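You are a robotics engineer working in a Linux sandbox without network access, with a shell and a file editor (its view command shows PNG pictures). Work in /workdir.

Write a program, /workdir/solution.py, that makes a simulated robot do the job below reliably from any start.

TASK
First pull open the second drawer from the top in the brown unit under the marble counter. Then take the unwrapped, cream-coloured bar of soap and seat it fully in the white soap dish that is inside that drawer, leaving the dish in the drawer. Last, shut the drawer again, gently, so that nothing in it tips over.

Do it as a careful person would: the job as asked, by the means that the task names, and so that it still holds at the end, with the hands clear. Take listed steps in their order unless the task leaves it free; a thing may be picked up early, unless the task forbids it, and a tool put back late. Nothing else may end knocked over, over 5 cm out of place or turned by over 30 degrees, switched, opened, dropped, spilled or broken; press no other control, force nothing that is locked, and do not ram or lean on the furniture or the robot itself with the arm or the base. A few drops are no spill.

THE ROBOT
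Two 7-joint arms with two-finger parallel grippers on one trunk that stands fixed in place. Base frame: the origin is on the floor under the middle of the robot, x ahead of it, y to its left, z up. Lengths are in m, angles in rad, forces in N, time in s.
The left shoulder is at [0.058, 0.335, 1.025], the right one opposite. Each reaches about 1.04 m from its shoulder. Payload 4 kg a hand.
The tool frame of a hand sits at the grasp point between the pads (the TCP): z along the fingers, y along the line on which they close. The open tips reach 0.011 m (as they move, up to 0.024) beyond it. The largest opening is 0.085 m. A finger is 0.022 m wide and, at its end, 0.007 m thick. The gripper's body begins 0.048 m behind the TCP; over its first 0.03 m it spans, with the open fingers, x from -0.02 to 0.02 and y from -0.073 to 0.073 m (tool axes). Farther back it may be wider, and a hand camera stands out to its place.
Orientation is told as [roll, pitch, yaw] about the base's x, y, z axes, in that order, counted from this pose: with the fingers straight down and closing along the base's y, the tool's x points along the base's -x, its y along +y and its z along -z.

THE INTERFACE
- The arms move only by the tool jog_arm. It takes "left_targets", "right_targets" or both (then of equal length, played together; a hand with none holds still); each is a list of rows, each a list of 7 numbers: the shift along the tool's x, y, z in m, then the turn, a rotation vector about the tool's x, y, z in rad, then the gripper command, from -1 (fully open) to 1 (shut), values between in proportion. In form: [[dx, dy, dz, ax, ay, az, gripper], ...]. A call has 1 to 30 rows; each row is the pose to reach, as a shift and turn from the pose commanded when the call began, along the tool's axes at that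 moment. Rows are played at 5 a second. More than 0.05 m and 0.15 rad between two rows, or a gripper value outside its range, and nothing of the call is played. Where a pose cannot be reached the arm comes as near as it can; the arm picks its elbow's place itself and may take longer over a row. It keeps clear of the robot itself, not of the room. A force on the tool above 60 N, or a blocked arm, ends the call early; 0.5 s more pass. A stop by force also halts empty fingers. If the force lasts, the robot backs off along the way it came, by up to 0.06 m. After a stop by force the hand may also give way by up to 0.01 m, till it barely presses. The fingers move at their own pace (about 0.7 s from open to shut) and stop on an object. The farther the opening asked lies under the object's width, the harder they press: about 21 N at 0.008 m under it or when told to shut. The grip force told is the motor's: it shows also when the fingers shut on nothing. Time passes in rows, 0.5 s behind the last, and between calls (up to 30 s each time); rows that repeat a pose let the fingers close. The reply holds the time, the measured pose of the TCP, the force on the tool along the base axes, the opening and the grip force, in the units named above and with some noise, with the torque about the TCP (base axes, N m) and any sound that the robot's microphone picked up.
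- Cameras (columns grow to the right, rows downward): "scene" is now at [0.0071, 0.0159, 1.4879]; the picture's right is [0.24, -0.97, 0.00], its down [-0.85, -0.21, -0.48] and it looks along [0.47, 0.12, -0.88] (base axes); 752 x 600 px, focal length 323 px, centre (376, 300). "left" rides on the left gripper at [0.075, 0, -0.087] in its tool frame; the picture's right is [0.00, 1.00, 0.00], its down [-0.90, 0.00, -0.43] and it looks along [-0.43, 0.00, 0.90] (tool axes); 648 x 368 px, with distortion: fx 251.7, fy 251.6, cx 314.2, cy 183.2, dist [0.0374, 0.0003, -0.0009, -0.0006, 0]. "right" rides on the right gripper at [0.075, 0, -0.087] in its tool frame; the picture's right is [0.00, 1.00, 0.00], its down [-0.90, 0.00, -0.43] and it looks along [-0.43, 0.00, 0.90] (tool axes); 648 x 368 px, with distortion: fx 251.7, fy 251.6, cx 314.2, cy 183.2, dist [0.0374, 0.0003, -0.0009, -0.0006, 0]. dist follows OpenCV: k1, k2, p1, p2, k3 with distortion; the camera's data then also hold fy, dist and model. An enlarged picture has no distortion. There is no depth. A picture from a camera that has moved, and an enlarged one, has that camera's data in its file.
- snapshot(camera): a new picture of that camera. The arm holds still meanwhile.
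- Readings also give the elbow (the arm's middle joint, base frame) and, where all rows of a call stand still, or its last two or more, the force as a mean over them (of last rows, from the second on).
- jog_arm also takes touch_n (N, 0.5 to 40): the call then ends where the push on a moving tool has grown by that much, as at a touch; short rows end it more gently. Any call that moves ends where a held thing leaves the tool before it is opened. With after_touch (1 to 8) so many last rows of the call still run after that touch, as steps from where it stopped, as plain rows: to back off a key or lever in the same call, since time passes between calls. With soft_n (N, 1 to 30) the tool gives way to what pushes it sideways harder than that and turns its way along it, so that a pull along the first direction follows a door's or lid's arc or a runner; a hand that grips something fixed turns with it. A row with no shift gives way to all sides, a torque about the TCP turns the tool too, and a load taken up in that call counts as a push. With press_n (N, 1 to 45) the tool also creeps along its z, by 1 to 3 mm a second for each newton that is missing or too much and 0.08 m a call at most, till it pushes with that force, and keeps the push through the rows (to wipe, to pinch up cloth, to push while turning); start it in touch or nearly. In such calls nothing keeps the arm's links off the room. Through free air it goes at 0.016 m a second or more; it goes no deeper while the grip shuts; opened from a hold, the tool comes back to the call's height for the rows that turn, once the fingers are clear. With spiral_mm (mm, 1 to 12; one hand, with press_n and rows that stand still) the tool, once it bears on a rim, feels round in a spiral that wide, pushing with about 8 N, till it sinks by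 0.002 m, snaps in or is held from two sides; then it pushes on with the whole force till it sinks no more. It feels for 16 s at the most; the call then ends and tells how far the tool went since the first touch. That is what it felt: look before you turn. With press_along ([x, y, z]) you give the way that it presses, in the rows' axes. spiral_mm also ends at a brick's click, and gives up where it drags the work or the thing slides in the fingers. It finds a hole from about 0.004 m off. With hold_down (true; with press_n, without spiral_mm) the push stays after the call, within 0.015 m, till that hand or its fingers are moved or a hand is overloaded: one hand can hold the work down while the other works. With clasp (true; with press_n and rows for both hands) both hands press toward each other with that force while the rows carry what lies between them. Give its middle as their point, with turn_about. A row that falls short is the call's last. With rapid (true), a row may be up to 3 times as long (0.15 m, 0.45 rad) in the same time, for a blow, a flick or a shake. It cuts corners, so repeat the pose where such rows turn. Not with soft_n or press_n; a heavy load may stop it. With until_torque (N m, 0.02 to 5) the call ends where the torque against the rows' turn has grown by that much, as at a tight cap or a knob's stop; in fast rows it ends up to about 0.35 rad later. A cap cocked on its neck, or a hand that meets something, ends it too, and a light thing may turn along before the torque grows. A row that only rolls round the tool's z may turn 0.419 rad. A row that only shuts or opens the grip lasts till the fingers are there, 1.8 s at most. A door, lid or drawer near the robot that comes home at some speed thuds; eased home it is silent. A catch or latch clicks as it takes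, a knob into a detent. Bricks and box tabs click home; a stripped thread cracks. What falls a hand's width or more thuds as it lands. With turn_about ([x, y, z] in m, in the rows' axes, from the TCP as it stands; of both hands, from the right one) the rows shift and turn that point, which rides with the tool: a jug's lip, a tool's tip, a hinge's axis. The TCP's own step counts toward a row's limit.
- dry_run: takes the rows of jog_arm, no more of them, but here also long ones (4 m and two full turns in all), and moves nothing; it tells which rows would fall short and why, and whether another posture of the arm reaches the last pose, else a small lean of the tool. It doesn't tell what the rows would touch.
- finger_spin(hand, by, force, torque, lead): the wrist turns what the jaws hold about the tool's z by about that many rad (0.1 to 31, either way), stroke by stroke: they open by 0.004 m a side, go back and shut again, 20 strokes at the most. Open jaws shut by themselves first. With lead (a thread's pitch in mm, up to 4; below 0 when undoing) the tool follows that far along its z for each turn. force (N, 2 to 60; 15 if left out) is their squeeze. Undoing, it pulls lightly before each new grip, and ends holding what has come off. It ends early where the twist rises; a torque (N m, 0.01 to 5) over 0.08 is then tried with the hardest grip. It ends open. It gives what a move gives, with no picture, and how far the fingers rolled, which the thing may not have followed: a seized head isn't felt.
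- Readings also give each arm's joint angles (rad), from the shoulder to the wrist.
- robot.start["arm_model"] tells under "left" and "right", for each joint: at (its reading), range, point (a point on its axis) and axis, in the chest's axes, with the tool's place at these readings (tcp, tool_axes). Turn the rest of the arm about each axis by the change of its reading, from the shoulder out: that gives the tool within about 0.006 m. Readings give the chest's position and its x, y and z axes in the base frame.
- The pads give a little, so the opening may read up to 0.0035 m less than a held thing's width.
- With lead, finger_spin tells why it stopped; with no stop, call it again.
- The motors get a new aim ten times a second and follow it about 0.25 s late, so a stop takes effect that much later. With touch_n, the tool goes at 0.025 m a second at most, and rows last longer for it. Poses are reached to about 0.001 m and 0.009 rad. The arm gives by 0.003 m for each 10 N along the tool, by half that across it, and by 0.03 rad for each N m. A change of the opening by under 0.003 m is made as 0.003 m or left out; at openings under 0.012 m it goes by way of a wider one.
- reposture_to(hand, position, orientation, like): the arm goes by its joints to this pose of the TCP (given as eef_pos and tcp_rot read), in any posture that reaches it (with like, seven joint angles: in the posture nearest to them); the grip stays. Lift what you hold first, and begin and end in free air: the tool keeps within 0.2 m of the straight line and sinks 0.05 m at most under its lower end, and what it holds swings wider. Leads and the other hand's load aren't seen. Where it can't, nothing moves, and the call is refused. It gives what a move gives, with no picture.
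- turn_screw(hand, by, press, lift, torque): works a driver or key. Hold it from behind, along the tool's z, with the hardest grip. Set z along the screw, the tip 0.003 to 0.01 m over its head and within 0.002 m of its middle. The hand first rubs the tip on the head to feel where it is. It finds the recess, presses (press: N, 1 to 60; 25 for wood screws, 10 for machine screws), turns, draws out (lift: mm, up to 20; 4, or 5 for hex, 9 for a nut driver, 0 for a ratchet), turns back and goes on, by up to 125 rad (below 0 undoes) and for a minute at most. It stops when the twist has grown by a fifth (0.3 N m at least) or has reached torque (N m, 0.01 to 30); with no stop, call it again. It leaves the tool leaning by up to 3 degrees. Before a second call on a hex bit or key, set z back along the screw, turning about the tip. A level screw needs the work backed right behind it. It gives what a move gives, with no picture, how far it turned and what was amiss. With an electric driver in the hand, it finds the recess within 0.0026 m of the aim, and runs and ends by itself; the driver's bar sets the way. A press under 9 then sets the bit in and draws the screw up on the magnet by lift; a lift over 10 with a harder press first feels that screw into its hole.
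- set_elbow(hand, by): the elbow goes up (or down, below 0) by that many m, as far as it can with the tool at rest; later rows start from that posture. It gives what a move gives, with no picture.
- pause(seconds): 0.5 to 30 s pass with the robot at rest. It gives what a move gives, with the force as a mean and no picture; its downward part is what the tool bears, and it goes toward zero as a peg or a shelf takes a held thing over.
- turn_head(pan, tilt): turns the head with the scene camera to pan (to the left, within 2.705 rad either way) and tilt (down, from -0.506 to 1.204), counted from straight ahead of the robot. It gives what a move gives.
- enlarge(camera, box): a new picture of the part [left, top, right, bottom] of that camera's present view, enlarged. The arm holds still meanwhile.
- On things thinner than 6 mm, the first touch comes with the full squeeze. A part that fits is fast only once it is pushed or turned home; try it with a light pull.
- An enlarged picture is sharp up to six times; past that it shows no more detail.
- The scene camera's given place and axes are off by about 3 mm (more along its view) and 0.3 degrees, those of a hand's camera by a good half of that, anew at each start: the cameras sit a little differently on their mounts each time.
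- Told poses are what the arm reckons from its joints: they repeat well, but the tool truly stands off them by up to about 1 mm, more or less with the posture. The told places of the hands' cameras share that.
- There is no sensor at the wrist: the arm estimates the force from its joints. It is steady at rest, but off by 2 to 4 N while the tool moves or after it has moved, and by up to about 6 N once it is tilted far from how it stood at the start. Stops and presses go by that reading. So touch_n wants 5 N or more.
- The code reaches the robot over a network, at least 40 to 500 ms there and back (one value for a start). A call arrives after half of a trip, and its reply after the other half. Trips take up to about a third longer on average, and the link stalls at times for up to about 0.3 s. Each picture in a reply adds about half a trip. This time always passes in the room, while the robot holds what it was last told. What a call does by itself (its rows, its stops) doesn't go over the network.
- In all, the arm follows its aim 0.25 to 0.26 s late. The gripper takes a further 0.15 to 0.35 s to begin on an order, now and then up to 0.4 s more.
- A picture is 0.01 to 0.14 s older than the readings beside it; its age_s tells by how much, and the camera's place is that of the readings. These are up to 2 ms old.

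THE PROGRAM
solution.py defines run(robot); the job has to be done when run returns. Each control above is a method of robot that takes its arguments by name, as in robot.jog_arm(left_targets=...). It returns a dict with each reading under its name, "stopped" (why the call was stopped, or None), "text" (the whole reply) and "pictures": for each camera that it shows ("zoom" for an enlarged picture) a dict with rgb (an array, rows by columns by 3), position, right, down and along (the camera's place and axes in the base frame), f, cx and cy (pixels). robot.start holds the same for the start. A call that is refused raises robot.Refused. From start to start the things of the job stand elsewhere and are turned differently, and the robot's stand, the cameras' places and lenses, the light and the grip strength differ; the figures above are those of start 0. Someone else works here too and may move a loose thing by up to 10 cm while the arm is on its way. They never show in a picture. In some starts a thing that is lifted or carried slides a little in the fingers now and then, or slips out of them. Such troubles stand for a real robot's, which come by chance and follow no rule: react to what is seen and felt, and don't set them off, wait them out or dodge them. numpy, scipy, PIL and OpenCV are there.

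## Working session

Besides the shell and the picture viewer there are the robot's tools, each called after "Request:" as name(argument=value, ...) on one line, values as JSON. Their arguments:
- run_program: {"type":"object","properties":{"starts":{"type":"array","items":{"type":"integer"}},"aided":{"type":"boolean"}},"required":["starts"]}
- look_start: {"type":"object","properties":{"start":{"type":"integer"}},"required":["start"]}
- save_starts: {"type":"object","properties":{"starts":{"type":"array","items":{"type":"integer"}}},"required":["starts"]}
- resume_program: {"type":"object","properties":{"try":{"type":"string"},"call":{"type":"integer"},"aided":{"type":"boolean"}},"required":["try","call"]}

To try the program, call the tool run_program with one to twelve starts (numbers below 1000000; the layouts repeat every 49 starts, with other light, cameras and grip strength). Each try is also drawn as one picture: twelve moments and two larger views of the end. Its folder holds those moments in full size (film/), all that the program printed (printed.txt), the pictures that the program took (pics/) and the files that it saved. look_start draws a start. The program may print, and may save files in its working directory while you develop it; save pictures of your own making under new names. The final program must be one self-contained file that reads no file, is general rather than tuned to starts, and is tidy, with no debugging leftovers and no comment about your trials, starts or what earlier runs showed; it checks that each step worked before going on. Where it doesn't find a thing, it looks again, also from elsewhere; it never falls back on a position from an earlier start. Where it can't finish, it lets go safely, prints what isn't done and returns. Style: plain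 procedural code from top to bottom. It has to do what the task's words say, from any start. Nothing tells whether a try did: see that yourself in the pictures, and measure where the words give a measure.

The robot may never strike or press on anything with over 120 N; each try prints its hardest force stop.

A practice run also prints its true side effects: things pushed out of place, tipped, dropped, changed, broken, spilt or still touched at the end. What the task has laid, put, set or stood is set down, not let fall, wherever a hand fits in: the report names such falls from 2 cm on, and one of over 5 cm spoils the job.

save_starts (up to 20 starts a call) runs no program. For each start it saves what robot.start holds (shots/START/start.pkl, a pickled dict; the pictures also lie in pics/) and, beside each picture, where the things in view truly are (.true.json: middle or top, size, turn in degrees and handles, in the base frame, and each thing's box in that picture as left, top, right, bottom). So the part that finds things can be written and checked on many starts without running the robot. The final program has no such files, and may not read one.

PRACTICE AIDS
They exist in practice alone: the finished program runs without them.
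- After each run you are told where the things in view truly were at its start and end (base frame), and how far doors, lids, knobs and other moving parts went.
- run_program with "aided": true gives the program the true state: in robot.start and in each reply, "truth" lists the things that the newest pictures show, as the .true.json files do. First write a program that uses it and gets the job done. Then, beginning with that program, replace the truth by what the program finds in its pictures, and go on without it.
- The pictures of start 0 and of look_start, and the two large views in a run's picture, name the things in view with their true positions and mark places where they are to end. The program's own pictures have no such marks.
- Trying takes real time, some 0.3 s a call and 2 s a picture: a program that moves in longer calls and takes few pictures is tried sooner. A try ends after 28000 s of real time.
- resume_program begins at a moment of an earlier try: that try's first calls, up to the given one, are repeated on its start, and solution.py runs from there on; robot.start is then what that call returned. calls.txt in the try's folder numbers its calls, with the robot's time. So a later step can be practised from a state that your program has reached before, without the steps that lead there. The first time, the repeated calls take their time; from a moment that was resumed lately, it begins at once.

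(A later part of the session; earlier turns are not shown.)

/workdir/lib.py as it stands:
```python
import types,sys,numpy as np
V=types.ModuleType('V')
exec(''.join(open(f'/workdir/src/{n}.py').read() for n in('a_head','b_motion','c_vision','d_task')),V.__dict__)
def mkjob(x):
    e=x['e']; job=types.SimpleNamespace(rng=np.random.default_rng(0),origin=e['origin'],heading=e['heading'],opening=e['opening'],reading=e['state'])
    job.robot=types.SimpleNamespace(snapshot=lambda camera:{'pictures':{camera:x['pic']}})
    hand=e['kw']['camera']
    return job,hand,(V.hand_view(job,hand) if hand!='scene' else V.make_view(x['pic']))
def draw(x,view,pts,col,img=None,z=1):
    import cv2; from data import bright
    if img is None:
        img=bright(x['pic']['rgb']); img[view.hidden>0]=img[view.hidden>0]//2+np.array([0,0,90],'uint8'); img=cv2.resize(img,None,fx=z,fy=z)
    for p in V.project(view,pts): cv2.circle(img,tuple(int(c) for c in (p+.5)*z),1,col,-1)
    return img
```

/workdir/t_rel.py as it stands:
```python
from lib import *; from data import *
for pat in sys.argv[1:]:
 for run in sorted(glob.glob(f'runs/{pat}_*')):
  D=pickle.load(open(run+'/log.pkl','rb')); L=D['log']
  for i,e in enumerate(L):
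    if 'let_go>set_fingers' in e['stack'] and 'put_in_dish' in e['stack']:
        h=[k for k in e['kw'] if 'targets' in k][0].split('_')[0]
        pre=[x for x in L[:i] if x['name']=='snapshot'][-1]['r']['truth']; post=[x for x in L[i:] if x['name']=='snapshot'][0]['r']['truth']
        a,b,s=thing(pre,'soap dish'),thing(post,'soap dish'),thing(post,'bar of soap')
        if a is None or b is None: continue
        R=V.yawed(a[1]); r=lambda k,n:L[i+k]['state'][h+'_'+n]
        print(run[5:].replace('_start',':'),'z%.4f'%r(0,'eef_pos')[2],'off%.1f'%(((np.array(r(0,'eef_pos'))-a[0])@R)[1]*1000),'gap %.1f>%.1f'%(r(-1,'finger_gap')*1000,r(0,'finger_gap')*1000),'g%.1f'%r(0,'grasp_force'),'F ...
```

Request:
run_program(starts=[27,30,31,28,76,51,71,75,73,62,60,68], aided=true)

```text
start 27: the program ran to its end; ended at 147 s after 73 calls; force stops 0; side effects: soap dish was pushed out of place; soap bar is still touched; soap dish is still touched; picture: runs/021_start27/film.png
truly, at the start (base frame, m): second vanity drawer middle [0.941, 0.329, 0.538], slid to 0.0 (shut 0.0, open 0.575); bar of soap middle [0.781, 0.191, 0.763], turned -45.0 degrees
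truly, at the end (base frame, m): second vanity drawer middle [0.699, 0.087, 0.538], slid to 0.3425 (shut 0.0, open 0.575); bar of soap middle [0.533, 0.106, 0.844], turned 179.0 degrees; soap dish top [0.542, 0.107, 0.828], turned -180.0 degrees; soap dish middle [0.541, 0.107, 0.83], turned -180.0 degrees; lid middle [0.483, 0.112, 0.578], turned -45.0 degrees; body butter jar middle [0.483, 0.112, 0.555], turned -45.0 degrees; lid middle [0.681, 0.154, 0.578], turned -45.0 degrees; clay mask jar middle [0.681, 0.154, 0.555], turned -45.0 degrees; top vanity drawer middle [0.941, 0.329, 0.653], slid to 0.0 (shut 0.0, open 0.575); medicine box middle [0.794, -0.072, 0.561], turned -40.0 degrees; medicine box middle [0.826, -0.04, 0.561], turned -48.0 degrees
truly, parts that move: second vanity drawer slides from 0 (shut) to 575 (open) mm: 0 at the start, 0 to 342.5 on the way, 342.5 at the end; top vanity drawer slides from 0 (shut) to 575 (open) mm: 0 at the start, 0 to 0 on the way, 0 at the end; third vanity drawer slides from 0 (shut) to 575 (open) mm: 0 at the start, 0 to 0 on the way, 0 at the end; bottom vanity drawer slides from 0 (shut) to 575 (open) mm: 0 at the start, 0 to 0 on the way, 0 at the end; socket switch turns from -7 (shut) to 7 (open) degrees: -7 at the start, -7 to -7 on the way, -7 at the end
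Stopped: the soap dish was not found. Not done: seat the soap in the dish, shut the drawer.

start 30: the program ran to its end; ended at 225 s after 126 calls; force stops 0; side effects: none; picture: runs/021_start30/film.png
truly, at the start (base frame, m): second vanity drawer middle [0.799, 0.329, 0.538], slid to 0.0 (shut 0.0, open 0.575); bar of soap middle [0.542, 0.336, 0.763], turned 21.0 degrees
truly, at the end (base frame, m): second vanity drawer middle [0.799, 0.329, 0.538], slid to 0.0 (shut 0.0, open 0.575); bar of soap middle [0.795, 0.139, 0.555], turned 50.0 degrees; soap dish middle [0.795, 0.136, 0.542], turned -132.0 degrees; lid middle [0.584, 0.354, 0.578], turned -45.0 degrees; body butter jar middle [0.584, 0.354, 0.555], turned -45.0 degrees; top vanity drawer middle [0.799, 0.329, 0.653], slid to 0.0 (shut 0.0, open 0.575); medicine box middle [0.895, 0.17, 0.561], turned -40.0 degrees; lid middle [0.782, 0.396, 0.578], turned -45.0 degrees; clay mask jar middle [0.782, 0.396, 0.555], turned -45.0 degrees; third vanity drawer middle [0.799, 0.329, 0.423], slid to 0.0 (shut 0.0, open 0.575); medicine box middle [0.927, 0.202, 0.561], turned -48.0 degrees
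truly, parts that move: second vanity drawer slides from 0 (shut) to 575 (open) mm: 0 at the start, 0 to 340.3 on the way, 0 at the end; top vanity drawer slides from 0 (shut) to 575 (open) mm: 0 at the start, 0 to 0 on the way, 0 at the end; third vanity drawer slides from 0 (shut) to 575 (open) mm: 0 at the start, 0 to 0 on the way, 0 at the end; bottom vanity drawer slides from 0 (shut) to 575 (open) mm: 0 at the start, 0 to 0 on the way, 0 at the end

start 31: the program ran to its end; ended at 230 s after 109 calls; force stops 0; side effects: none; picture: runs/021_start31/film.png
truly, at the start (base frame, m): second vanity drawer middle [0.799, 0.4, 0.538], slid to 0.0 (shut 0.0, open 0.575); bar of soap middle [0.655, 0.207, 0.763], turned -160.0 degrees
truly, at the end (base frame, m): second vanity drawer middle [0.799, 0.4, 0.538], slid to 0.0 (shut 0.0, open 0.575); bar of soap middle [0.813, 0.156, 0.555], turned 180.0 degrees; soap dish middle [0.808, 0.155, 0.542], turned 1.0 degrees; lid middle [0.584, 0.425, 0.578], turned -45.0 degrees; body butter jar middle [0.584, 0.425, 0.555], turned -45.0 degrees; top vanity drawer middle [0.799, 0.4, 0.653], slid to 0.0 (shut 0.0, open 0.575); medicine box middle [0.895, 0.241, 0.561], turned -40.0 degrees; lid middle [0.782, 0.467, 0.578], turned -45.0 degrees; medicine box middle [0.927, 0.273, 0.561], turned -48.0 degrees; clay mask jar middle [0.782, 0.467, 0.555], turned -45.0 degrees; third vanity drawer middle [0.799, 0.4, 0.423], slid to 0.0 (shut 0.0, open 0.575)
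truly, parts that move: second vanity drawer slides from 0 (shut) to 575 (open) mm: 0 at the start, 0 to 342.1 on the way, 0 at the end; top vanity drawer slides from 0 (shut) to 575 (open) mm: 0 at the start, 0 to 0 on the way, 0 at the end; third vanity drawer slides from 0 (shut) to 575 (open) mm: 0 at the start, 0 to 0 on the way, 0 at the end; bottom vanity drawer slides from 0 (shut) to 575 (open) mm: 0 at the start, 0 to 0 on the way, 0 at the end

start 28: the program ran to its end; ended at 279 s after 124 calls; force stops 0; side effects: none; picture: runs/021_start28/film.png
truly, at the start (base frame, m): second vanity drawer middle [0.799, 0.4, 0.538], slid to 0.0 (shut 0.0, open 0.575); bar of soap middle [0.546, 0.479, 0.763], turned 111.0 degrees
truly, at the end (base frame, m): second vanity drawer middle [0.799, 0.4, 0.538], slid to 0.0 (shut 0.0, open 0.575); bar of soap middle [0.777, 0.185, 0.555], turned 44.0 degrees; soap dish middle [0.778, 0.188, 0.542], turned -134.0 degrees; lid middle [0.584, 0.424, 0.578], turned -45.0 degrees; body butter jar middle [0.584, 0.424, 0.555], turned -45.0 degrees; top vanity drawer middle [0.799, 0.4, 0.653], slid to 0.0 (shut 0.0, open 0.575); medicine box middle [0.895, 0.241, 0.561], turned -40.0 degrees; lid middle [0.782, 0.467, 0.578], turned -45.0 degrees; medicine box middle [0.927, 0.273, 0.561], turned -48.0 degrees; third vanity drawer middle [0.799, 0.4, 0.423], slid to 0.0 (shut 0.0, open 0.575); clay mask jar middle [0.782, 0.467, 0.555], turned -45.0 degrees
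truly, parts that move: second vanity drawer slides from 0 (shut) to 575 (open) mm: 0 at the start, 0 to 347.1 on the way, 0 at the end; top vanity drawer slides from 0 (shut) to 575 (open) mm: 0 at the start, 0 to 0 on the way, 0 at the end; third vanity drawer slides from 0 (shut) to 575 (open) mm: 0 at the start, 0 to 0 on the way, 0 at the end; bottom vanity drawer slides from 0 (shut) to 575 (open) mm: 0 at the start, 0 to 0 on the way, 0 at the end

start 76: the program ran to its end; ended at 146 s after 79 calls; force stops 0; side effects: soap dish was pushed out of place; soap bar is still touched; soap dish is still touched; picture: runs/021_start76/film.png
truly, at the start (base frame, m): second vanity drawer middle [0.941, 0.329, 0.538], slid to 0.0 (shut 0.0, open 0.575); bar of soap middle [0.781, 0.191, 0.763], turned -45.0 degrees
truly, at the end (base frame, m): second vanity drawer middle [0.701, 0.089, 0.538], slid to 0.3392 (shut 0.0, open 0.575); bar of soap middle [0.724, -0.069, 0.843], turned -61.0 degrees; soap dish top [0.719, -0.063, 0.826], turned -58.0 degrees; soap dish middle [0.72, -0.064, 0.829], turned -58.0 degrees; lid middle [0.486, 0.114, 0.578], turned -45.0 degrees; medicine box middle [0.797, -0.07, 0.561], turned -40.0 degrees; body butter jar middle [0.486, 0.114, 0.555], turned -45.0 degrees; medicine box middle [0.829, -0.038, 0.561], turned -48.0 degrees; lid middle [0.684, 0.156, 0.578], turned -45.0 degrees; clay mask jar middle [0.684, 0.156, 0.555], turned -45.0 degrees; lint roller middle [0.853, 0.057, 0.556], turned -43.0 degrees
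truly, parts that move: second vanity drawer slides from 0 (shut) to 575 (open) mm: 0 at the start, 0 to 339.2 on the way, 339.2 at the end; top vanity drawer slides from 0 (shut) to 575 (open) mm: 0 at the start, 0 to 0 on the way, 0 at the end; third vanity drawer slides from 0 (shut) to 575 (open) mm: 0 at the start, 0 to 0 on the way, 0 at the end; bottom vanity drawer slides from 0 (shut) to 575 (open) mm: 0 at the start, 0 to 0 on the way, 0 at the end; tap lever turns from 0 (shut) to 40 (open) degrees: -0 at the start, -0 to -0 on the way, -0 at the end; soap pump bottle pump slides from 0 (shut) to 13 (open) mm: -0 at the start, -0 to -0 on the way, -0 at the end
Stopped: the soap dish was not found. Not done: seat the soap in the dish, shut the drawer.

start 51: the program ran to its end; ended at 158 s after 82 calls; force stops 0; side effects: soap dish was pushed out of place; soap bar is still touched; soap dish is still touched; picture: runs/021_start51/film.png
truly, at the start (base frame, m): second vanity drawer middle [0.941, 0.187, 0.538], slid to 0.0 (shut 0.0, open 0.575); bar of soap middle [0.912, 0.075, 0.763], turned 153.0 degrees
truly, at the end (base frame, m): second vanity drawer middle [0.698, -0.056, 0.538], slid to 0.3436 (shut 0.0, open 0.575); bar of soap middle [0.541, -0.034, 0.844], turned -59.0 degrees; soap dish top [0.543, -0.04, 0.827], turned -60.0 degrees; soap dish middle [0.542, -0.039, 0.829], turned -60.0 degrees; lid middle [0.483, -0.031, 0.578], turned -45.0 degrees; body butter jar middle [0.483, -0.031, 0.555], turned -45.0 degrees; lid middle [0.681, 0.012, 0.578], turned -45.0 degrees; clay mask jar middle [0.681, 0.012, 0.555], turned -45.0 degrees; medicine box middle [0.794, -0.215, 0.561], turned -40.0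 degrees; medicine box middle [0.825, -0.183, 0.561], turned -48.0 degrees
truly, parts that move: second vanity drawer slides from 0 (shut) to 575 (open) mm: 0 at the start, 0 to 343.6 on the way, 343.6 at the end; top vanity drawer slides from 0 (shut) to 575 (open) mm: 0 at the start, 0 to 0 on the way, 0 at the end; third vanity drawer slides from 0 (shut) to 575 (open) mm: 0 at the start, 0 to 0 on the way, 0 at the end; bottom vanity drawer slides from 0 (shut) to 575 (open) mm: 0 at the start, 0 to 0 on the way, 0 at the end; socket switch turns from -7 (shut) to 7 (open) degrees: -7 at the start, -7 to -7 on the way, -7 at the end; spray bottle trigger turns from 0 (shut) to 20 (open) degrees: -0 at the start, -0 to -0 on the way, -0 at the end; soap pump bottle pump slides from 0 (shut) to 13 (open) mm: -0 at the start, -0 to -0 on the way, -0 at the end
Stopped: the soap dish was not found. Not done: seat the soap in the dish, shut the drawer.

start 71: the program ran to its end; ended at 237 s after 118 calls; force stops 0; side effects: none; picture: runs/021_start71/film.png
truly, at the start (base frame, m): second vanity drawer middle [0.941, 0.329, 0.538], slid to 0.0 (shut 0.0, open 0.575); bar of soap middle [0.864, 0.143, 0.763], turned 119.0 degrees
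truly, at the end (base frame, m): second vanity drawer middle [0.941, 0.329, 0.538], slid to 0.0 (shut 0.0, open 0.575); bar of soap middle [0.878, 0.278, 0.555], turned -54.0 degrees; lid middle [0.725, 0.354, 0.578], turned -45.0 degrees; body butter jar middle [0.725, 0.354, 0.555], turned -45.0 degrees; soap dish middle [0.877, 0.277, 0.542], turned -54.0 degrees; top vanity drawer middle [0.941, 0.329, 0.653], slid to 0.0 (shut 0.0, open 0.575); medicine box middle [1.037, 0.17, 0.561], turned -40.0 degrees; lid middle [0.923, 0.396, 0.578], turned -45.0 degrees; clay mask jar middle [0.923, 0.396, 0.555], turned -45.0 degrees; third vanity drawer middle [0.941, 0.329, 0.423], slid to 0.0 (shut 0.0, open 0.575); medicine box middle [1.068, 0.202, 0.561], turned -48.0 degrees
truly, parts that move: second vanity drawer slides from 0 (shut) to 575 (open) mm: 0 at the start, 0 to 341 on the way, 0 at the end; top vanity drawer slides from 0 (shut) to 575 (open) mm: 0 at the start, 0 to 0 on the way, 0 at the end; third vanity drawer slides from 0 (shut) to 575 (open) mm: 0 at the start, 0 to 0 on the way, 0 at the end; bottom vanity drawer slides from 0 (shut) to 575 (open) mm: 0 at the start, 0 to 0 on the way, 0 at the end; soap pump bottle pump slides from 0 (shut) to 13 (open) mm: -0 at the start, -0 to -0 on the way, -0 at the end; spray bottle trigger turns from 0 (shut) to 20 (open) degrees: -0 at the start, -0 to -0 on the way, -0 at the end; socket switch turns from -7 (shut) to 7 (open) degrees: -7 at the start, -7 to -7 on the way, -7 at the end

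start 75: the program ran to its end; ended at 162 s after 85 calls; force stops 0; side effects: none; picture: runs/021_start75/film.png
truly, at the start (base frame, m): second vanity drawer middle [0.87, 0.258, 0.538], slid to 0.0 (shut 0.0, open 0.575); bar of soap middle [0.856, 0.15, 0.763], turned 46.0 degrees
truly, at the end (base frame, m): second vanity drawer middle [0.87, 0.258, 0.538], slid to 0.0 (shut 0.0, open 0.575); bar of soap middle [0.769, 0.214, 0.555], turned 135.0 degrees; soap dish middle [0.768, 0.215, 0.542], turned -44.0 degrees; lid middle [0.655, 0.283, 0.578], turned -45.0 degrees; body butter jar middle [0.655, 0.283, 0.555], turned -45.0 degrees; top vanity drawer middle [0.87, 0.258, 0.653], slid to 0.0 (shut 0.0, open 0.575); medicine box middle [0.966, 0.099, 0.561], turned -40.0 degrees; lid middle [0.853, 0.326, 0.578], turned -45.0 degrees; clay mask jar middle [0.853, 0.326, 0.555], turned -45.0 degrees; third vanity drawer middle [0.87, 0.258, 0.423], slid to 0.0 (shut 0.0, open 0.575); medicine box middle [0.998, 0.131, 0.561], turned -48.0 degrees
truly, parts that move: second vanity drawer slides from 0 (shut) to 575 (open) mm: 0 at the start, 0 to 342.9 on the way, 0 at the end; top vanity drawer slides from 0 (shut) to 575 (open) mm: 0 at the start, 0 to 0 on the way, 0 at the end; third vanity drawer slides from 0 (shut) to 575 (open) mm: 0 at the start, 0 to 0 on the way, 0 at the end; bottom vanity drawer slides from 0 (shut) to 575 (open) mm: 0 at the start, 0 to 0 on the way, 0 at the end

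start 73: the program ran to its end; ended at 226 s after 136 calls; force stops 0; side effects: soap dish was pushed out of place; soap bar was dropped, not set down; soap dish was dropped, not set down; picture: runs/021_start73/film.png
truly, at the start (base frame, m): second vanity drawer middle [0.998, -0.233, 0.538], slid to 0.0 (shut 0.0, open 0.575); bar of soap middle [0.817, -0.176, 0.763], turned 179.0 degrees
truly, at the end (base frame, m): second vanity drawer middle [0.998, -0.233, 0.538], slid to 0.0 (shut 0.0, open 0.575); bar of soap middle [0.954, -0.152, 0.555], turned -149.0 degrees; lid middle [0.863, -0.063, 0.578], turned -90.0 degrees; body butter jar middle [0.863, -0.063, 0.555], turned -90.0 degrees; soap dish middle [0.952, -0.151, 0.542], turned 30.0 degrees; top vanity drawer middle [0.998, -0.233, 0.653], slid to 0.0 (shut 0.0, open 0.575); medicine box middle [0.953, -0.413, 0.561], turned -85.0 degrees; third vanity drawer middle [0.998, -0.233, 0.423], slid to 0.0 (shut 0.0, open 0.575); medicine box middle [0.998, -0.413, 0.561], turned -93.0 degrees; lid middle [1.044, -0.176, 0.578], turned -94.0 degrees; clay mask jar middle [1.044, -0.176, 0.555], turned -94.0 degrees
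truly, parts that move: second vanity drawer slides from 0 (shut) to 575 (open) mm: 0 at the start, 0 to 349.3 on the way, 0 at the end; top vanity drawer slides from 0 (shut) to 575 (open) mm: 0 at the start, 0 to 0 on the way, 0 at the end; third vanity drawer slides from 0 (shut) to 575 (open) mm: 0 at the start, 0 to 0 on the way, 0 at the end; bottom vanity drawer slides from 0 (shut) to 575 (open) mm: 0 at the start, 0 to 0 on the way, 0 at the end; socket switch turns from -7 (shut) to 7 (open) degrees: -7 at the start, -7 to -7 on the way, -7 at the end

start 62: the program ran to its end; ended at 195 s after 94 calls; force stops 0; side effects: soap bar was dropped, not set down; soap dish was dropped, not set down; picture: runs/021_start62/film.png
truly, at the start (base frame, m): second vanity drawer middle [0.87, 0.258, 0.538], slid to 0.0 (shut 0.0, open 0.575); bar of soap middle [0.556, 0.22, 0.763], turned -70.0 degrees
truly, at the end (base frame, m): second vanity drawer middle [0.87, 0.258, 0.538], slid to 0.0 (shut 0.0, open 0.575); bar of soap middle [0.892, 0.012, 0.555], turned -124.0 degrees; soap dish middle [0.891, 0.015, 0.542], turned 59.0 degrees; lid middle [0.655, 0.283, 0.578], turned -45.0 degrees; body butter jar middle [0.655, 0.283, 0.555], turned -45.0 degrees; top vanity drawer middle [0.87, 0.258, 0.653], slid to 0.0 (shut 0.0, open 0.575); medicine box middle [0.966, 0.099, 0.561], turned -40.0 degrees; lid middle [0.853, 0.326, 0.578], turned -45.0 degrees; medicine box middle [0.998, 0.131, 0.561], turned -48.0 degrees; third vanity drawer middle [0.87, 0.258, 0.423], slid to 0.0 (shut 0.0, open 0.575); clay mask jar middle [0.853, 0.326, 0.555], turned -45.0 degrees
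truly, parts that move: second vanity drawer slides from 0 (shut) to 575 (open) mm: 0 at the start, 0 to 346.3 on the way, 0 at the end; top vanity drawer slides from 0 (shut) to 575 (open) mm: 0 at the start, 0 to 0 on the way, 0 at the end; third vanity drawer slides from 0 (shut) to 575 (open) mm: 0 at the start, 0 to 0 on the way, 0 at the end; bottom vanity drawer slides from 0 (shut) to 575 (open) mm: 0 at the start, 0 to 0 on the way, 0 at the end

start 60: the program ran to its end; ended at 123 s after 57 calls; force stops 0; side effects: none; picture: runs/021_start60/film.png
truly, at the start (base frame, m): second vanity drawer middle [0.941, 0.187, 0.538], slid to 0.0 (shut 0.0, open 0.575); bar of soap middle [0.836, 0.203, 0.763], turned 153.0 degrees
truly, at the end (base frame, m): second vanity drawer middle [0.941, 0.187, 0.538], slid to 0.0 (shut 0.0, open 0.575); bar of soap middle [0.811, 0.077, 0.555], turned 103.0 degrees; soap dish middle [0.811, 0.082, 0.542], turned 101.0 degrees; lid middle [0.725, 0.212, 0.578], turned -45.0 degrees; body butter jar middle [0.725, 0.212, 0.555], turned -45.0 degrees; top vanity drawer middle [0.941, 0.187, 0.653], slid to 0.0 (shut 0.0, open 0.575); medicine box middle [1.037, 0.029, 0.561], turned -40.0 degrees; lid middle [0.923, 0.255, 0.578], turned -45.0 degrees; medicine box middle [1.068, 0.061, 0.561], turned -48.0 degrees; clay mask jar middle [0.923, 0.255, 0.555], turned -45.0 degrees; third vanity drawer middle [0.941, 0.187, 0.423], slid to 0.0 (shut 0.0, open 0.575)
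truly, parts that move: second vanity drawer slides from 0 (shut) to 575 (open) mm: 0 at the start, 0 to 345.3 on the way, 0 at the end; top vanity drawer slides from 0 (shut) to 575 (open) mm: 0 at the start, 0 to 0 on the way, 0 at the end; third vanity drawer slides from 0 (shut) to 575 (open) mm: 0 at the start, 0 to 0 on the way, 0 at the end; bottom vanity drawer slides from 0 (shut) to 575 (open) mm: 0 at the start, 0 to 0 on the way, 0 at the end; soap pump bottle pump slides from 0 (shut) to 13 (open) mm: -0 at the start, -0 to -0 on the way, -0 at the end; socket switch turns from -7 (shut) to 7 (open) degrees: -7 at the start, -7 to -7 on the way, -7 at the end; spray bottle trigger turns from 0 (shut) to 20 (open) degrees: -0 at the start, -0 to -0 on the way, -0 at the end

start 68: the program ran to its end; ended at 109 s after 57 calls; force stops 0; side effects: none; picture: runs/021_start68/film.png
truly, at the start (base frame, m): second vanity drawer middle [0.941, 0.329, 0.538], slid to 0.0 (shut 0.0, open 0.575); bar of soap middle [0.794, 0.178, 0.763], turned -179.0 degrees
truly, at the end (base frame, m): second vanity drawer middle [0.701, 0.089, 0.538], slid to 0.3395 (shut 0.0, open 0.575); bar of soap middle [1.013, 0.19, 0.763], turned 121.0 degrees; soap dish middle [0.914, 0.127, 0.76], turned 129.0 degrees; blue cloth middle [1.127, 0.301, 0.749], its own corners [[1.124, 0.095, 0.749], [1.325, 0.292, 0.749], [1.131, 0.497, 0.749], [0.93, 0.3, 0.749]], 100% lying open; lid middle [0.485, 0.114, 0.578], turned -45.0 degrees; top vanity drawer middle [0.941, 0.329, 0.653], slid to 0.0 (shut 0.0, open 0.575); body butter jar middle [0.485, 0.114, 0.555], turned -45.0 degrees; lid middle [0.683, 0.156, 0.578], turned -45.0 degrees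; clay mask jar middle [0.683, 0.156, 0.555], turned -45.0 degrees; lint roller middle [0.853, 0.057, 0.556], turned -43.0 degrees; socket switch middle [1.241, 0.202, 1.147], turned to -7.0 degrees (shut -7.0, open 7.0); medicine box middle [0.828, -0.038, 0.561], turned -48.0 degrees; plastic cup middle [1.266, 0.428, 0.798], turned -45.0 degrees; sponge middle [1.191, 0.503, 0.764]; medicine box middle [0.797, -0.07, 0.561], turned -40.0 degrees
truly, parts that move: second vanity drawer slides from 0 (shut) to 575 (open) mm: 0 at the start, 0 to 339.5 on the way, 339.5 at the end; top vanity drawer slides from 0 (shut) to 575 (open) mm: 0 at the start, 0 to 0 on the way, 0 at the end; third vanity drawer slides from 0 (shut) to 575 (open) mm: 0 at the start, 0 to 0 on the way, 0 at the end; bottom vanity drawer slides from 0 (shut) to 575 (open) mm: 0 at the start, 0 to 0 on the way, 0 at the end; socket switch turns from -7 (shut) to 7 (open) degrees: -7 at the start, -7 to -7 on the way, -7 at the end
Stopped: the soap dish was not found. Not done: seat the soap in the dish, shut the drawer.
```

```bash
cd /workdir && cat src/d_task.py
```

```text
# ---------------------------------------------------------------- the drawer

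def drawer_grip(job, opening, pitch, lean, camera_side):
    """Poses in free air, just off the grip and in it, for a hand that points down by pitch and aside by lean.

    The hand takes the handle, or, if it points straight down, the top of the drawer's front.
    """
    inward, left, _ = yawed(job.heading).T
    z, x = inward * np.cos(pitch) - UP * np.sin(pitch), camera_side * left
    rot = np.column_stack([x, np.cross(z, x), z]) @ turn([0, lean, 0])
    held = from_unit(job, [-opening, 0, BAR_Z]) - 0.006 * z
    if pitch > 1.5:
        held = from_unit(job, [FRONT_MIDDLE - opening, 0, DRAWER_TOP_Z + 0.011])
    off = held - 0.03 * z
    free = off + (0.08 * UP if pitch > 0.9 else -0.07 * z)
    return [(pos, rot, opening) for pos in (free, off, held)]


def plan_stroke(job, goal):
    """Plans for sliding the drawer as far toward the goal as one grip allows."""
    grips = [*product(np.radians([35, 55, 65]), np.radians([0, -25, 25]), (1, -1)), *product([np.pi / 2], [0], (1, -1))]
    for end in np.linspace(goal, job.opening, int(abs(goal - job.opening) / 0.025) + 2)[:-1]:
        options = [SimpleNamespace(chain=drawer_grip(job, job.opening, *grip) + drawer_grip(job, end, *grip)[::-1],
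                                   gap=FRONT_GAP if grip[0] > 1.5 else BAR_GAP, grip=grip, end=end,
                                   cost=abs(grip[1]) + 3 * (grip[0] - 0.6) ** 2)
                   for grip in grips if grip[0] < 0.9 or min(end, job.opening) > 0.06]
        plans = plan_either_hand(job, options)
        if plans:
            return plans
    return []


def holding_drawer(job, hand):
    return BAR_RADIUS < finger_gap(job, hand) < 0.024


def slide_held_drawer(job, hand, end):
    """Slide the gripped drawer to an opening, slowly, and slower still into its catch. Tell whether it got there.

    While the catch is pulled free the hand also bears down, so that the handle stays deep between the pads.
    """
    inward = yawed(job.heading)[:, 0]
    shut_at = tool_pose(job, hand)[0] @ inward + job.opening
    aim = job.opening
    while aim != end:
        rot, settings = tool_pose(job, hand)[1], {}
        if aim > CATCH_REACH:
            stop, step = np.clip(end, max(aim - 0.12, CATCH_REACH), aim + 0.12), 0.007
        elif end < aim:
            stop, step = end, 0.002
        else:
            stop, step = min(end, aim + 0.07), 0.005
            settings = {"press_n": min(13 + 6 * job.setbacks, 28), "press_along": (-UP @ rot).tolist()}
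        went = jog(job, hand, (aim - stop) * inward @ rot, np.zeros(3), step, **settings)
        if not holding_drawer(job, hand):
            return False
        aim, job.opening = stop, shut_at - tool_pose(job, hand)[0] @ inward
        if not went:
            return False
    return True


def press_home(job, hand):
    """Ease the gripped drawer against its stop. Tell whether it was felt where it should be, or the catch was heard."""
    inward = yawed(job.heading)[:, 0]
    before, heard = tool_pose(job, hand)[0], str(job.reading.get("heard"))
    jog(job, hand, 0.02 * inward @ tool_pose(job, hand)[1], np.zeros(3), 0.001, touch_n=14)
    job.opening -= (tool_pose(job, hand)[0] - before) @ inward
    clicked = "click" in heard + str(job.reading.get("heard"))
    return bool(job.reading["stopped"]) and (clicked or job.opening < 0.004)


def stroke(job, goal):
    """Grip the drawer, slide it toward an opening and let go. Tell whether it got all the way there."""
    chosen = begin(job, plan_stroke(job, goal))
    if chosen is None or not see_handle(job, chosen.hand):
        job.setbacks += 1
        return False
    hand = chosen.hand
    free, off, held = drawer_grip(job, job.opening, *chosen.grip)
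    worked = (glide(job, hand, *free[:2]) and glide(job, hand, *off[:2], step=0.015)
              and glide(job, hand, *held[:2], step=0.005, touch_n=10))
    if worked:
        set_fingers(job, hand, SHUT_GAP)
        worked = holding_drawer(job, hand) and slide_held_drawer(job, hand, chosen.end)
        if worked and chosen.end == 0:
            worked = press_home(job, hand)
        set_fingers(job, hand, chosen.gap)
    glide(job, hand, tool_pose(job, hand)[0] + off[0] - held[0], off[1], step=0.01)
    glide(job, hand, tool_pose(job, hand)[0] + free[0] - off[0], free[1], step=0.02)
    job.setbacks = 0 if worked else job.setbacks + 1
    return worked and chosen.end == goal


def open_drawer(job):
    """Pull the drawer out as far as it can come and still keep off the robot's column."""
    find_unit(job)
    inward, left, _ = to_unit(job, np.zeros(3))
    beside = max(abs(left) - HALF_WIDTH, 0)
    goal = min(FULL_OPENING, -inward - np.sqrt(max(0.16 ** 2 - beside ** 2, 0)))
    for _ in range(7):
        stroke(job, goal)
        if job.opening > goal - 0.02:
            return
    if job.opening < 0.25:
        raise Trouble("the drawer could not be pulled open")


def shut_drawer(job):
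    if not any(stroke(job, 0.0) for _ in range(7)):
        raise Trouble("the drawer could not be pushed home")


# ---------------------------------------------------------------- the soap

def soap_grip(centre, yaw, tilt):
    """Tool pose with the pads low on the long sides of a level bar of soap; tilt leans the hand along the bar."""
    rot = yawed(yaw) @ turn([0, tilt, 0]) @ FINGERS_DOWN
    return centre - (0.008 + 0.004 * abs(tilt)) * rot[:, 2], rot


def carry_height(pos):
    return np.r_[pos[:2], COUNTER_Z + 0.06]


def put_chain(job, centre, yaw, tilt):
    """Poses from which the camera sees past the held soap, over the place, on it and clear of it again."""
    put, rot = soap_grip(centre, yaw, tilt)
    over = carry_height(put)
    aside = max(0.015 + 0.25 * tilt, 0) if centre[2] < COUNTER_Z else 0
    return [(pos, rot, job.opening) for pos in (over + aside * yawed(yaw)[:, 0], over, put, put + 0.12 * UP)]


def pick_chain(job, centre, yaw, tilt, goal):
    """Poses over the soap, round it, lifted, and on a way to a goal pose that stays above the counter or the drawer."""
    pick, rot = soap_grip(centre, yaw, tilt)
    lifted = carry_height(pick)
    inward, left, height = to_unit(job, lifted)
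    bend = (lifted + goal[0]) / 2
    if inward > 0 > to_unit(job, goal[0])[0]:
        bend = from_unit(job, [min(inward, 0.07), np.clip(left, -0.22, 0.22), height])
    ready = pick - 0.09 * rot[:, 2] if centre[2] > COUNTER_Z else pick + 0.12 * UP
    return [(pos, axes, job.opening) for pos, axes in ((ready, rot), (pick, rot), (lifted, rot), (bend, goal[1] @ rot))]


def plan_carry(job, soap, target, tilts):
    """Plans for bringing the soap from one place and yaw to another in a single grip."""
    least = half_turn_wrap(target.yaw - soap.yaw)
    options = []
    for yaw, tilt, swing in product((soap.yaw, soap.yaw + np.pi), np.radians(tilts),
                                    (least, least - np.copysign(np.pi, least))):
        put = put_chain(job, target.pos, yaw + swing, tilt)
        options.append(SimpleNamespace(
            chain=pick_chain(job, soap.pos, yaw, tilt, (put[0][0], yawed(swing / 2))) + put, yaw=yaw, tilt=tilt,
            swing=swing, target=target, gap=OPEN_GAP if soap.pos[2] > COUNTER_Z else NARROW_GAP,
            cost=3 * abs(tilt) + tilt + 0.2 * abs(swing)))
    return plan_either_hand(job, options)


def plan_relay(job, soap, seat, tilts):
    """Plans for moving the soap to a spot near the counter's edge from where it can well be brought into the dish."""
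    for inward, left, yaw in product((0.07, 0.045), (0.1, 0.2, 0.0, 0.3, -0.1), np.radians([0, 90, 30, -30, 60, -60])):
        spot, beyond = (SimpleNamespace(pos=from_unit(job, [at, left, COUNTER_Z + SOAP_SIZE[2] / 2]),
                                        yaw=job.heading + yaw) for at in (inward, inward + 0.006))
        plans = plan_carry(job, beyond, seat, tilts) and plan_carry(job, soap, spot, ANY_LEAN)
        if plans:
            return plans
    return []


def plan_soap(job, soap, seat):
    """Plans for bringing the soap into the dish, or a stage nearer to it, with the hand leaning as little as may be."""
    return (plan_carry(job, soap, seat, UPRIGHT) or plan_relay(job, soap, seat, [0])
            or plan_relay(job, soap, seat, UPRIGHT) or plan_carry(job, soap, seat, SLANTED)
            or plan_relay(job, soap, seat, SLANTED))


def moved(thing, before, shift, swing):
    return np.linalg.norm((thing.pos - before.pos)[:2]) > shift or abs(half_turn_wrap(thing.yaw - before.yaw)) > swing


def holding_soap(job, hand):
    return abs(finger_gap(job, hand) - SOAP_SIZE[1]) < 0.007


def convey(job, hand, chain, step=0.025):
    """Run along a chain with the soap. Tell whether that worked and the soap is still held."""
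    return all(glide(job, hand, pos, rot, step) and holding_soap(job, hand) for pos, rot, *_ in chain)


def take_hold(job, chosen, soap, higher=0.0):
    """Come down to the soap, looking on the way, and grip it. Give the chain for lifting it from there, or None."""
    hand, chain = chosen.hand, chosen.chain
    goal = chosen.chain[4][0], yawed(chosen.swing / 2)
    for share, step in ((0.5, 0.02), (1, 0.008)):
        seen = spot_soap(job, hand_view(job, hand), area_round(job, soap.pos, 0.06), soap.pos[2], least=0.08)
        if seen is None or moved(seen, soap, 0.03, 0.4):
            break
        chain = pick_chain(job, seen.pos + higher * UP, like_yaw(seen.yaw, chosen.yaw), chosen.tilt, goal)
        (ready, _, _), (pick, rot, _) = chain[:2]
        glide(job, hand, ready + share * (pick - ready), rot, step, touch_n=9)
    if np.linalg.norm(tool_pose(job, hand)[0] - chain[1][0]) < 0.008:
        set_fingers(job, hand, SHUT_GAP)
        if holding_soap(job, hand):
            job.load = (seen.pos - pick) @ rot
            see_load(job, hand, hand_view(job, hand), chosen.tilt)
            if abs(job.load[0]) < 0.013:
                return chain
        set_fingers(job, hand, chosen.gap)
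    glide(job, hand, *chain[0][:2])
    return None


def lower(job, hand, pos, rot):
    """Lower the held soap till it touches, at about this pose. Tell how much higher that was."""
    if convey(job, hand, [(pos + 0.025 * UP, rot)], step=0.015):
        glide(job, hand, pos - 0.014 * UP, rot, step=0.003, touch_n=7)
    return tool_pose(job, hand)[0][2] - pos[2]


def let_go(job, hand):
    """Open the fingers so little that they don't wedge in the dish, draw them up past its rim, then open them wide."""
    pos, rot = tool_pose(job, hand)
    set_fingers(job, hand, SOAP_SIZE[1] + 0.003)
    glide(job, hand, pos + 0.016 * UP, rot, step=0.004)
    job.gap[hand] = OPEN_GAP
    glide(job, hand, pos + 0.12 * UP, rot, step=0.02)


def put_in_dish(job, chosen):
    """From above the drawer, find the dish, come down to it and set the soap in. Tell whether it is seated."""
    hand, tilt, seat, yaw = chosen.hand, chosen.tilt, chosen.target, chosen.yaw + chosen.swing
    for _ in range(4):
        if not convey(job, hand, put_chain(job, seat.pos, yaw, tilt)[:1]):
            return False
        view = hand_view(job, hand)
        see_load(job, hand, view, tilt)
        dish = spot_dish(job, view, seat) or seat
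        yaw = like_yaw(dish.yaw, yaw)
        look, over, (put, rot, _), _ = chain = put_chain(job, seat_in(dish).pos, yaw, tilt)
        if moved(dish, seat, 0.02, 0.15) and not plan(job, hand, [SimpleNamespace(chain=chain, cost=0)], seeds=1):
            return False
        seat = seat_in(dish)
        if not convey(job, hand, [over, (put + 0.08 * UP + 0.35 * (look[0] - over[0]), rot)]):
            return False
        view = hand_view(job, hand)
        see_load(job, hand, view, tilt)
        dish = fit_dish(job, view, seat, 0.006)
        put = seat_in(dish).pos - rot @ job.load
        if dish.score > 0.45 and convey(job, hand, [(put + 0.08 * UP, rot)]):
            if lower(job, hand, put, rot) < 0.02 and holding_soap(job, hand):
                let_go(job, hand)
                return see_seated(job, hand, seat)
        if not convey(job, hand, [over]):
            return False
    return False


def carry(job, chosen, soap):
    """Pick the soap up and set it down as planned, or else back where it was. Tell whether it is in the dish."""
    hand = chosen.hand
    chain = take_hold(job, chosen, soap)
    if chain and convey(job, hand, chain[2:3], step=0.012) and convey(job, hand, chain[3:]):
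        if chosen.target.pos[2] < COUNTER_Z:
            if put_in_dish(job, chosen):
                return True
        elif convey(job, hand, chosen.chain[5:6]):
            lower(job, hand, *chosen.chain[6][:2])
            let_go(job, hand)
    if holding_soap(job, hand) and job.gap[hand] == SHUT_GAP:
        glide(job, hand, carry_height(tool_pose(job, hand)[0]), tool_pose(job, hand)[1])
        if convey(job, hand, [chain[3], chain[2]]):
            lower(job, hand, *chain[1][:2])
    if job.gap[hand] == SHUT_GAP:
        let_go(job, hand)
    return False


def straighten(job, chosen, soap):
    """Take a soap that lies askew in the dish, above the rim, and set it in the middle. Tell whether it is seated."""
    hand, seat = chosen.hand, chosen.target
    if see_seated(job, hand, seat):
        return True
    if take_hold(job, chosen, soap, higher=0.01) is None:
        return False
    pos, rot = tool_pose(job, hand)
    if convey(job, hand, [(pos + 0.02 * UP, rot)], step=0.005):
        rot = soap_grip(seat.pos, like_yaw(seat.yaw, chosen.yaw + chosen.swing), chosen.tilt)[1]
        lower(job, hand, seat.pos - rot @ job.load, rot)
    let_go(job, hand)
    return see_seated(job, hand, seat)


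def seat_soap(job):
    for job.setbacks in range(10):
        seat, soap = seat_in(find_dish(job)), find_soap(job)
        in_dish = soap.pos[2] < COUNTER_Z and not moved(soap, seat, 0.062, np.pi)
        if soap.pos[2] < COUNTER_Z and not in_dish:
            soap.pos[2] = DRAWER_FLOOR_Z + SOAP_SIZE[2] / 2
        chosen = begin(job, plan_carry(job, soap, seat, UPRIGHT + SLANTED) if in_dish else plan_soap(job, soap, seat))
        if chosen and (straighten if in_dish else carry)(job, chosen, soap):
            job.setbacks = 0
            return
    raise Trouble("the soap could not be seated in the dish")


# ---------------------------------------------------------------- the job

def run(robot):
    start = robot.start
    job = SimpleNamespace(robot=robot, reading=start, rng=np.random.default_rng(0), opening=0.0, load=None, setbacks=0,
                          scene=make_view(start["pictures"]["scene"]),
                          arms={hand: arm_model(start, hand) for hand in HANDS},
                          gap={hand: OPEN_GAP for hand in HANDS})
    steps = [(open_drawer, "open the drawer"), (seat_soap, "seat the soap in the dish"),
             (shut_drawer, "shut the drawer")]
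    for number, (step, _) in enumerate(steps):
        try:
            step(job)
        except (Trouble, robot.Refused) as trouble:
            print(f"Stopped: {trouble}. Not done: {', '.join(name for _, name in steps[number:])}.")
            return
```

```bash
cd /workdir && cat src/a_head.py && python3 t_rel.py 021
```

```text
"""Open the second vanity drawer, seat the bar of soap in the dish inside it, and shut the drawer.

Places on the furniture are told in the unit's frame: its origin is on the floor under the middle of
the shut drawers' handles, and its axes point inward, to the left and up. Where that frame, the soap
and the dish are is found in the pictures. The state of a run is passed round as `job`.
"""
from itertools import product
from types import SimpleNamespace

import cv2
import numpy as np
from scipy.spatial.transform import Rotation

UP = np.array([0.0, 0.0, 1.0])
FINGERS_DOWN = np.diag([-1.0, 1.0, -1.0])
HANDS = ("right", "left")
OTHER = {"right": "left", "left": "right"}

# Sizes of the furniture and of the things, in m. An edge is told as (inward, height).
COUNTER_Z = 0.748
BAR_HEIGHTS = (0.667, 0.552, 0.437, 0.325)
BAR_Z = BAR_HEIGHTS[1]
BAR_LENGTH, BAR_RADIUS = 0.205, 0.006
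FRONT_SETBACK, FRONT_MIDDLE, HALF_WIDTH = 0.033, 0.046, 0.31
DRAWER_FLOOR_Z, CONTENTS_TOP_Z, DRAWER_TOP_Z, WALL_THICKNESS = 0.53, 0.592, 0.608, 0.026
COUNTER_EDGE, FRONT_TOP_EDGE, FRONT_LOW_EDGE = (-0.007, 0.737), (0.055, DRAWER_TOP_Z), (0.036, 0.497)
SOAP_SIZE, SOAP_ROUNDING = np.array([0.087, 0.057, 0.03]), (0.62, 0.55)
DISH_SIZE, DISH_CORNER, RIM_WIDTH = np.array([0.125, 0.09]), 0.026, 0.003
SEAT_Z, RIM_Z = 0.54, 0.553

# How much lighter, bluer and redder the soap is than what lies round it, and how much that may vary.
TINT_ON_COUNTER = np.array([(0.17, 0.16, -0.035), (0.35, 0.07, 0.04)])
TINT_IN_DISH = np.array([(0.4, -0.07, 0.015), (0.25, 0.06, 0.04)])
TINT_ON_DRAWER_FLOOR = np.array([(0.0, -0.11, 0.03), (0.25, 0.05, 0.03)])

# What the arms keep off, as (low corner, high corner): the room in the unit's frame, the robot in its own.
ROOM_BOXES = [
    ((-0.008, -0.4, 0.72), (0.8, 1.1, COUNTER_Z)),    # counter
    ((FRONT_SETBACK, -0.4, 0.0), (0.8, 1.1, 0.72)),   # unit and apron
    ((-0.006, -0.1, 0.661), (0.04, 0.1, 0.673)),      # top handle
    ((0.48, -0.4, 0.0), (0.8, 1.1, 1.1)),             # bottles and tap
    ((0.64, -0.4, 0.0), (2.0, 2.0, 3.0)),             # back wall
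    ((-3.0, -3.0, 0.0), (2.0, -0.303, 3.0)),          # side wall
    ((-3.0, -3.0, -1.0), (2.0, 3.0, 0.47)),           # all that is lower than the work
    ((-0.25, 0.7, 0.0), (0.8, 1.6, 0.8)),             # towel ring and tray
]
ROBOT_BOXES = [((-0.3, -0.47, 0.0), (0.15, 0.47, 0.92)), ((-0.12, -0.08, 0.0), (0.08, 0.08, 1.65))]

# The arm as balls: shares of the upper arm and of the forearm with radii, then the hand in tool axes.
UPPER_ARM_BALLS = np.array([(0.35, 0.055), (0.68, 0.055), (1.0, 0.068)])
FOREARM_BALLS = np.array([(0.33, 0.05), (0.66, 0.048), (1.0, 0.055)])
HAND_BALLS = np.array([
    (0, 0, -0.25, 0.045), (0, 0, -0.19, 0.042), (0, 0, -0.13, 0.04), (-0.042, 0, -0.103, 0.02),
    (0.055, 0.025, -0.152, 0.028), (0.055, -0.025, -0.152, 0.028), (0.08, 0, -0.097, 0.02),
    (0, 0.048, -0.072, 0.016), (0, -0.048, -0.072, 0.016)])

OPEN_GAP, NARROW_GAP, FRONT_GAP, BAR_GAP, SHUT_GAP = 0.085, 0.069, 0.042, 0.032, 0.0
FULL_OPENING, CATCH_REACH = 0.35, 0.03
TRAVEL_MARGIN, WORK_MARGIN, JOINT_MARGIN = 0.025, 0.008, 0.2

# By how many degrees the hand may lean along the soap: best, at most in the drawer, and on the counter.
UPRIGHT, SLANTED = (0, -10, 10, -20, 20), (-25, 25, -30, 30, -35, 35)
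ANY_LEAN = (0, -20, 20, -35, 35, -50, 50, -62, 62)


class Trouble(Exception):
    """A step that did not work."""


# ---------------------------------------------------------------- geometry

def turn(vector):
    return Rotation.from_rotvec(vector).as_matrix()


def rotation_vector(matrix):
    return Rotation.from_matrix(matrix).as_rotvec()


def yawed(angle):
    return turn(UP * angle)


def half_turn_wrap(angle):
    """The least turn that has the same effect on a thing with two like ends."""
    return (angle + np.pi / 2) % np.pi - np.pi / 2


def like_yaw(yaw, near):
    """Of the two yaws that a thing with two like ends has, the one nearer to another."""
    return near + half_turn_wrap(yaw - near)


def to_unit(job, points):
    return (np.asarray(points) - job.origin) @ yawed(job.heading)


def from_unit(job, points):
    return np.asarray(points) @ yawed(job.heading).T + job.origin


def box_distance(points, boxes):
    """Signed distance from each point to the nearest box."""
    low, high = np.array(boxes).transpose(1, 0, 2)
    out = np.maximum(low - points[..., None, :], points[..., None, :] - high)
    return (np.linalg.norm(np.maximum(out, 0), axis=-1) + np.minimum(out.max(-1), 0)).min(-1)


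021:27 z0.5624 off-0.3 gap 53.1>57.3 g0.1 Fz [-0.2, -1.2, -3.0] dish [0, 0] soap [1, 1, 15]
021:30 z0.5662 off0.5 gap 54.0>60.0 g0.1 Fz [0.9, 2.0, -0.4] dish [1, -1] soap [-4, -2, 13]
021:31 z0.5605 off2.3 gap 53.6>60.5 g0.2 Fz [1.2, -1.5, -3.9] dish [2, -9] soap [6, 11, 13]
021:51 z0.5622 off-0.5 gap 53.6>56.7 g0.0 Fz [-1.6, -1.5, -4.0] dish [0, 0] soap [0, 1, 15]
021:60 z0.5670 off-0.8 gap 53.6>59.6 g0.1 Fz [1.2, 2.6, -0.4] dish [1, -1] soap [-5, 1, 13]
021:62 z0.5638 off-2.8 gap 53.5>59.2 g0.1 Fz [2.0, 0.4, -3.7] dish [-3, -2] soap [2, -1, 16]
021:68 z0.5632 off-3.3 gap 53.6>59.2 g0.0 Fz [2.1, 0.3, -1.9] dish [3, -2] soap [-4, 0, 16]
021:71 z0.5636 off-0.6 gap 53.3>60.0 g0.1 Fz [1.6, 3.1, -1.5] dish [-1, -1] soap [0, 1, 13]
021:73 z0.5632 off-0.2 gap 53.6>58.3 g0.1 Fz [1.4, 1.4, -4.9] dish [-2, -1] soap [1, 0, 17]
021:75 z0.5638 off2.2 gap 53.6>60.4 g0.0 Fz [2.2, 2.5, -0.5] dish [-1, 2] soap [2, -1, 13]
021:76 z0.5632 off1.6 gap 54.0>57.6 g0.2 Fz [0.3, -0.7, -1.5] dish [-2, 1] soap [0, 0, 15]
```

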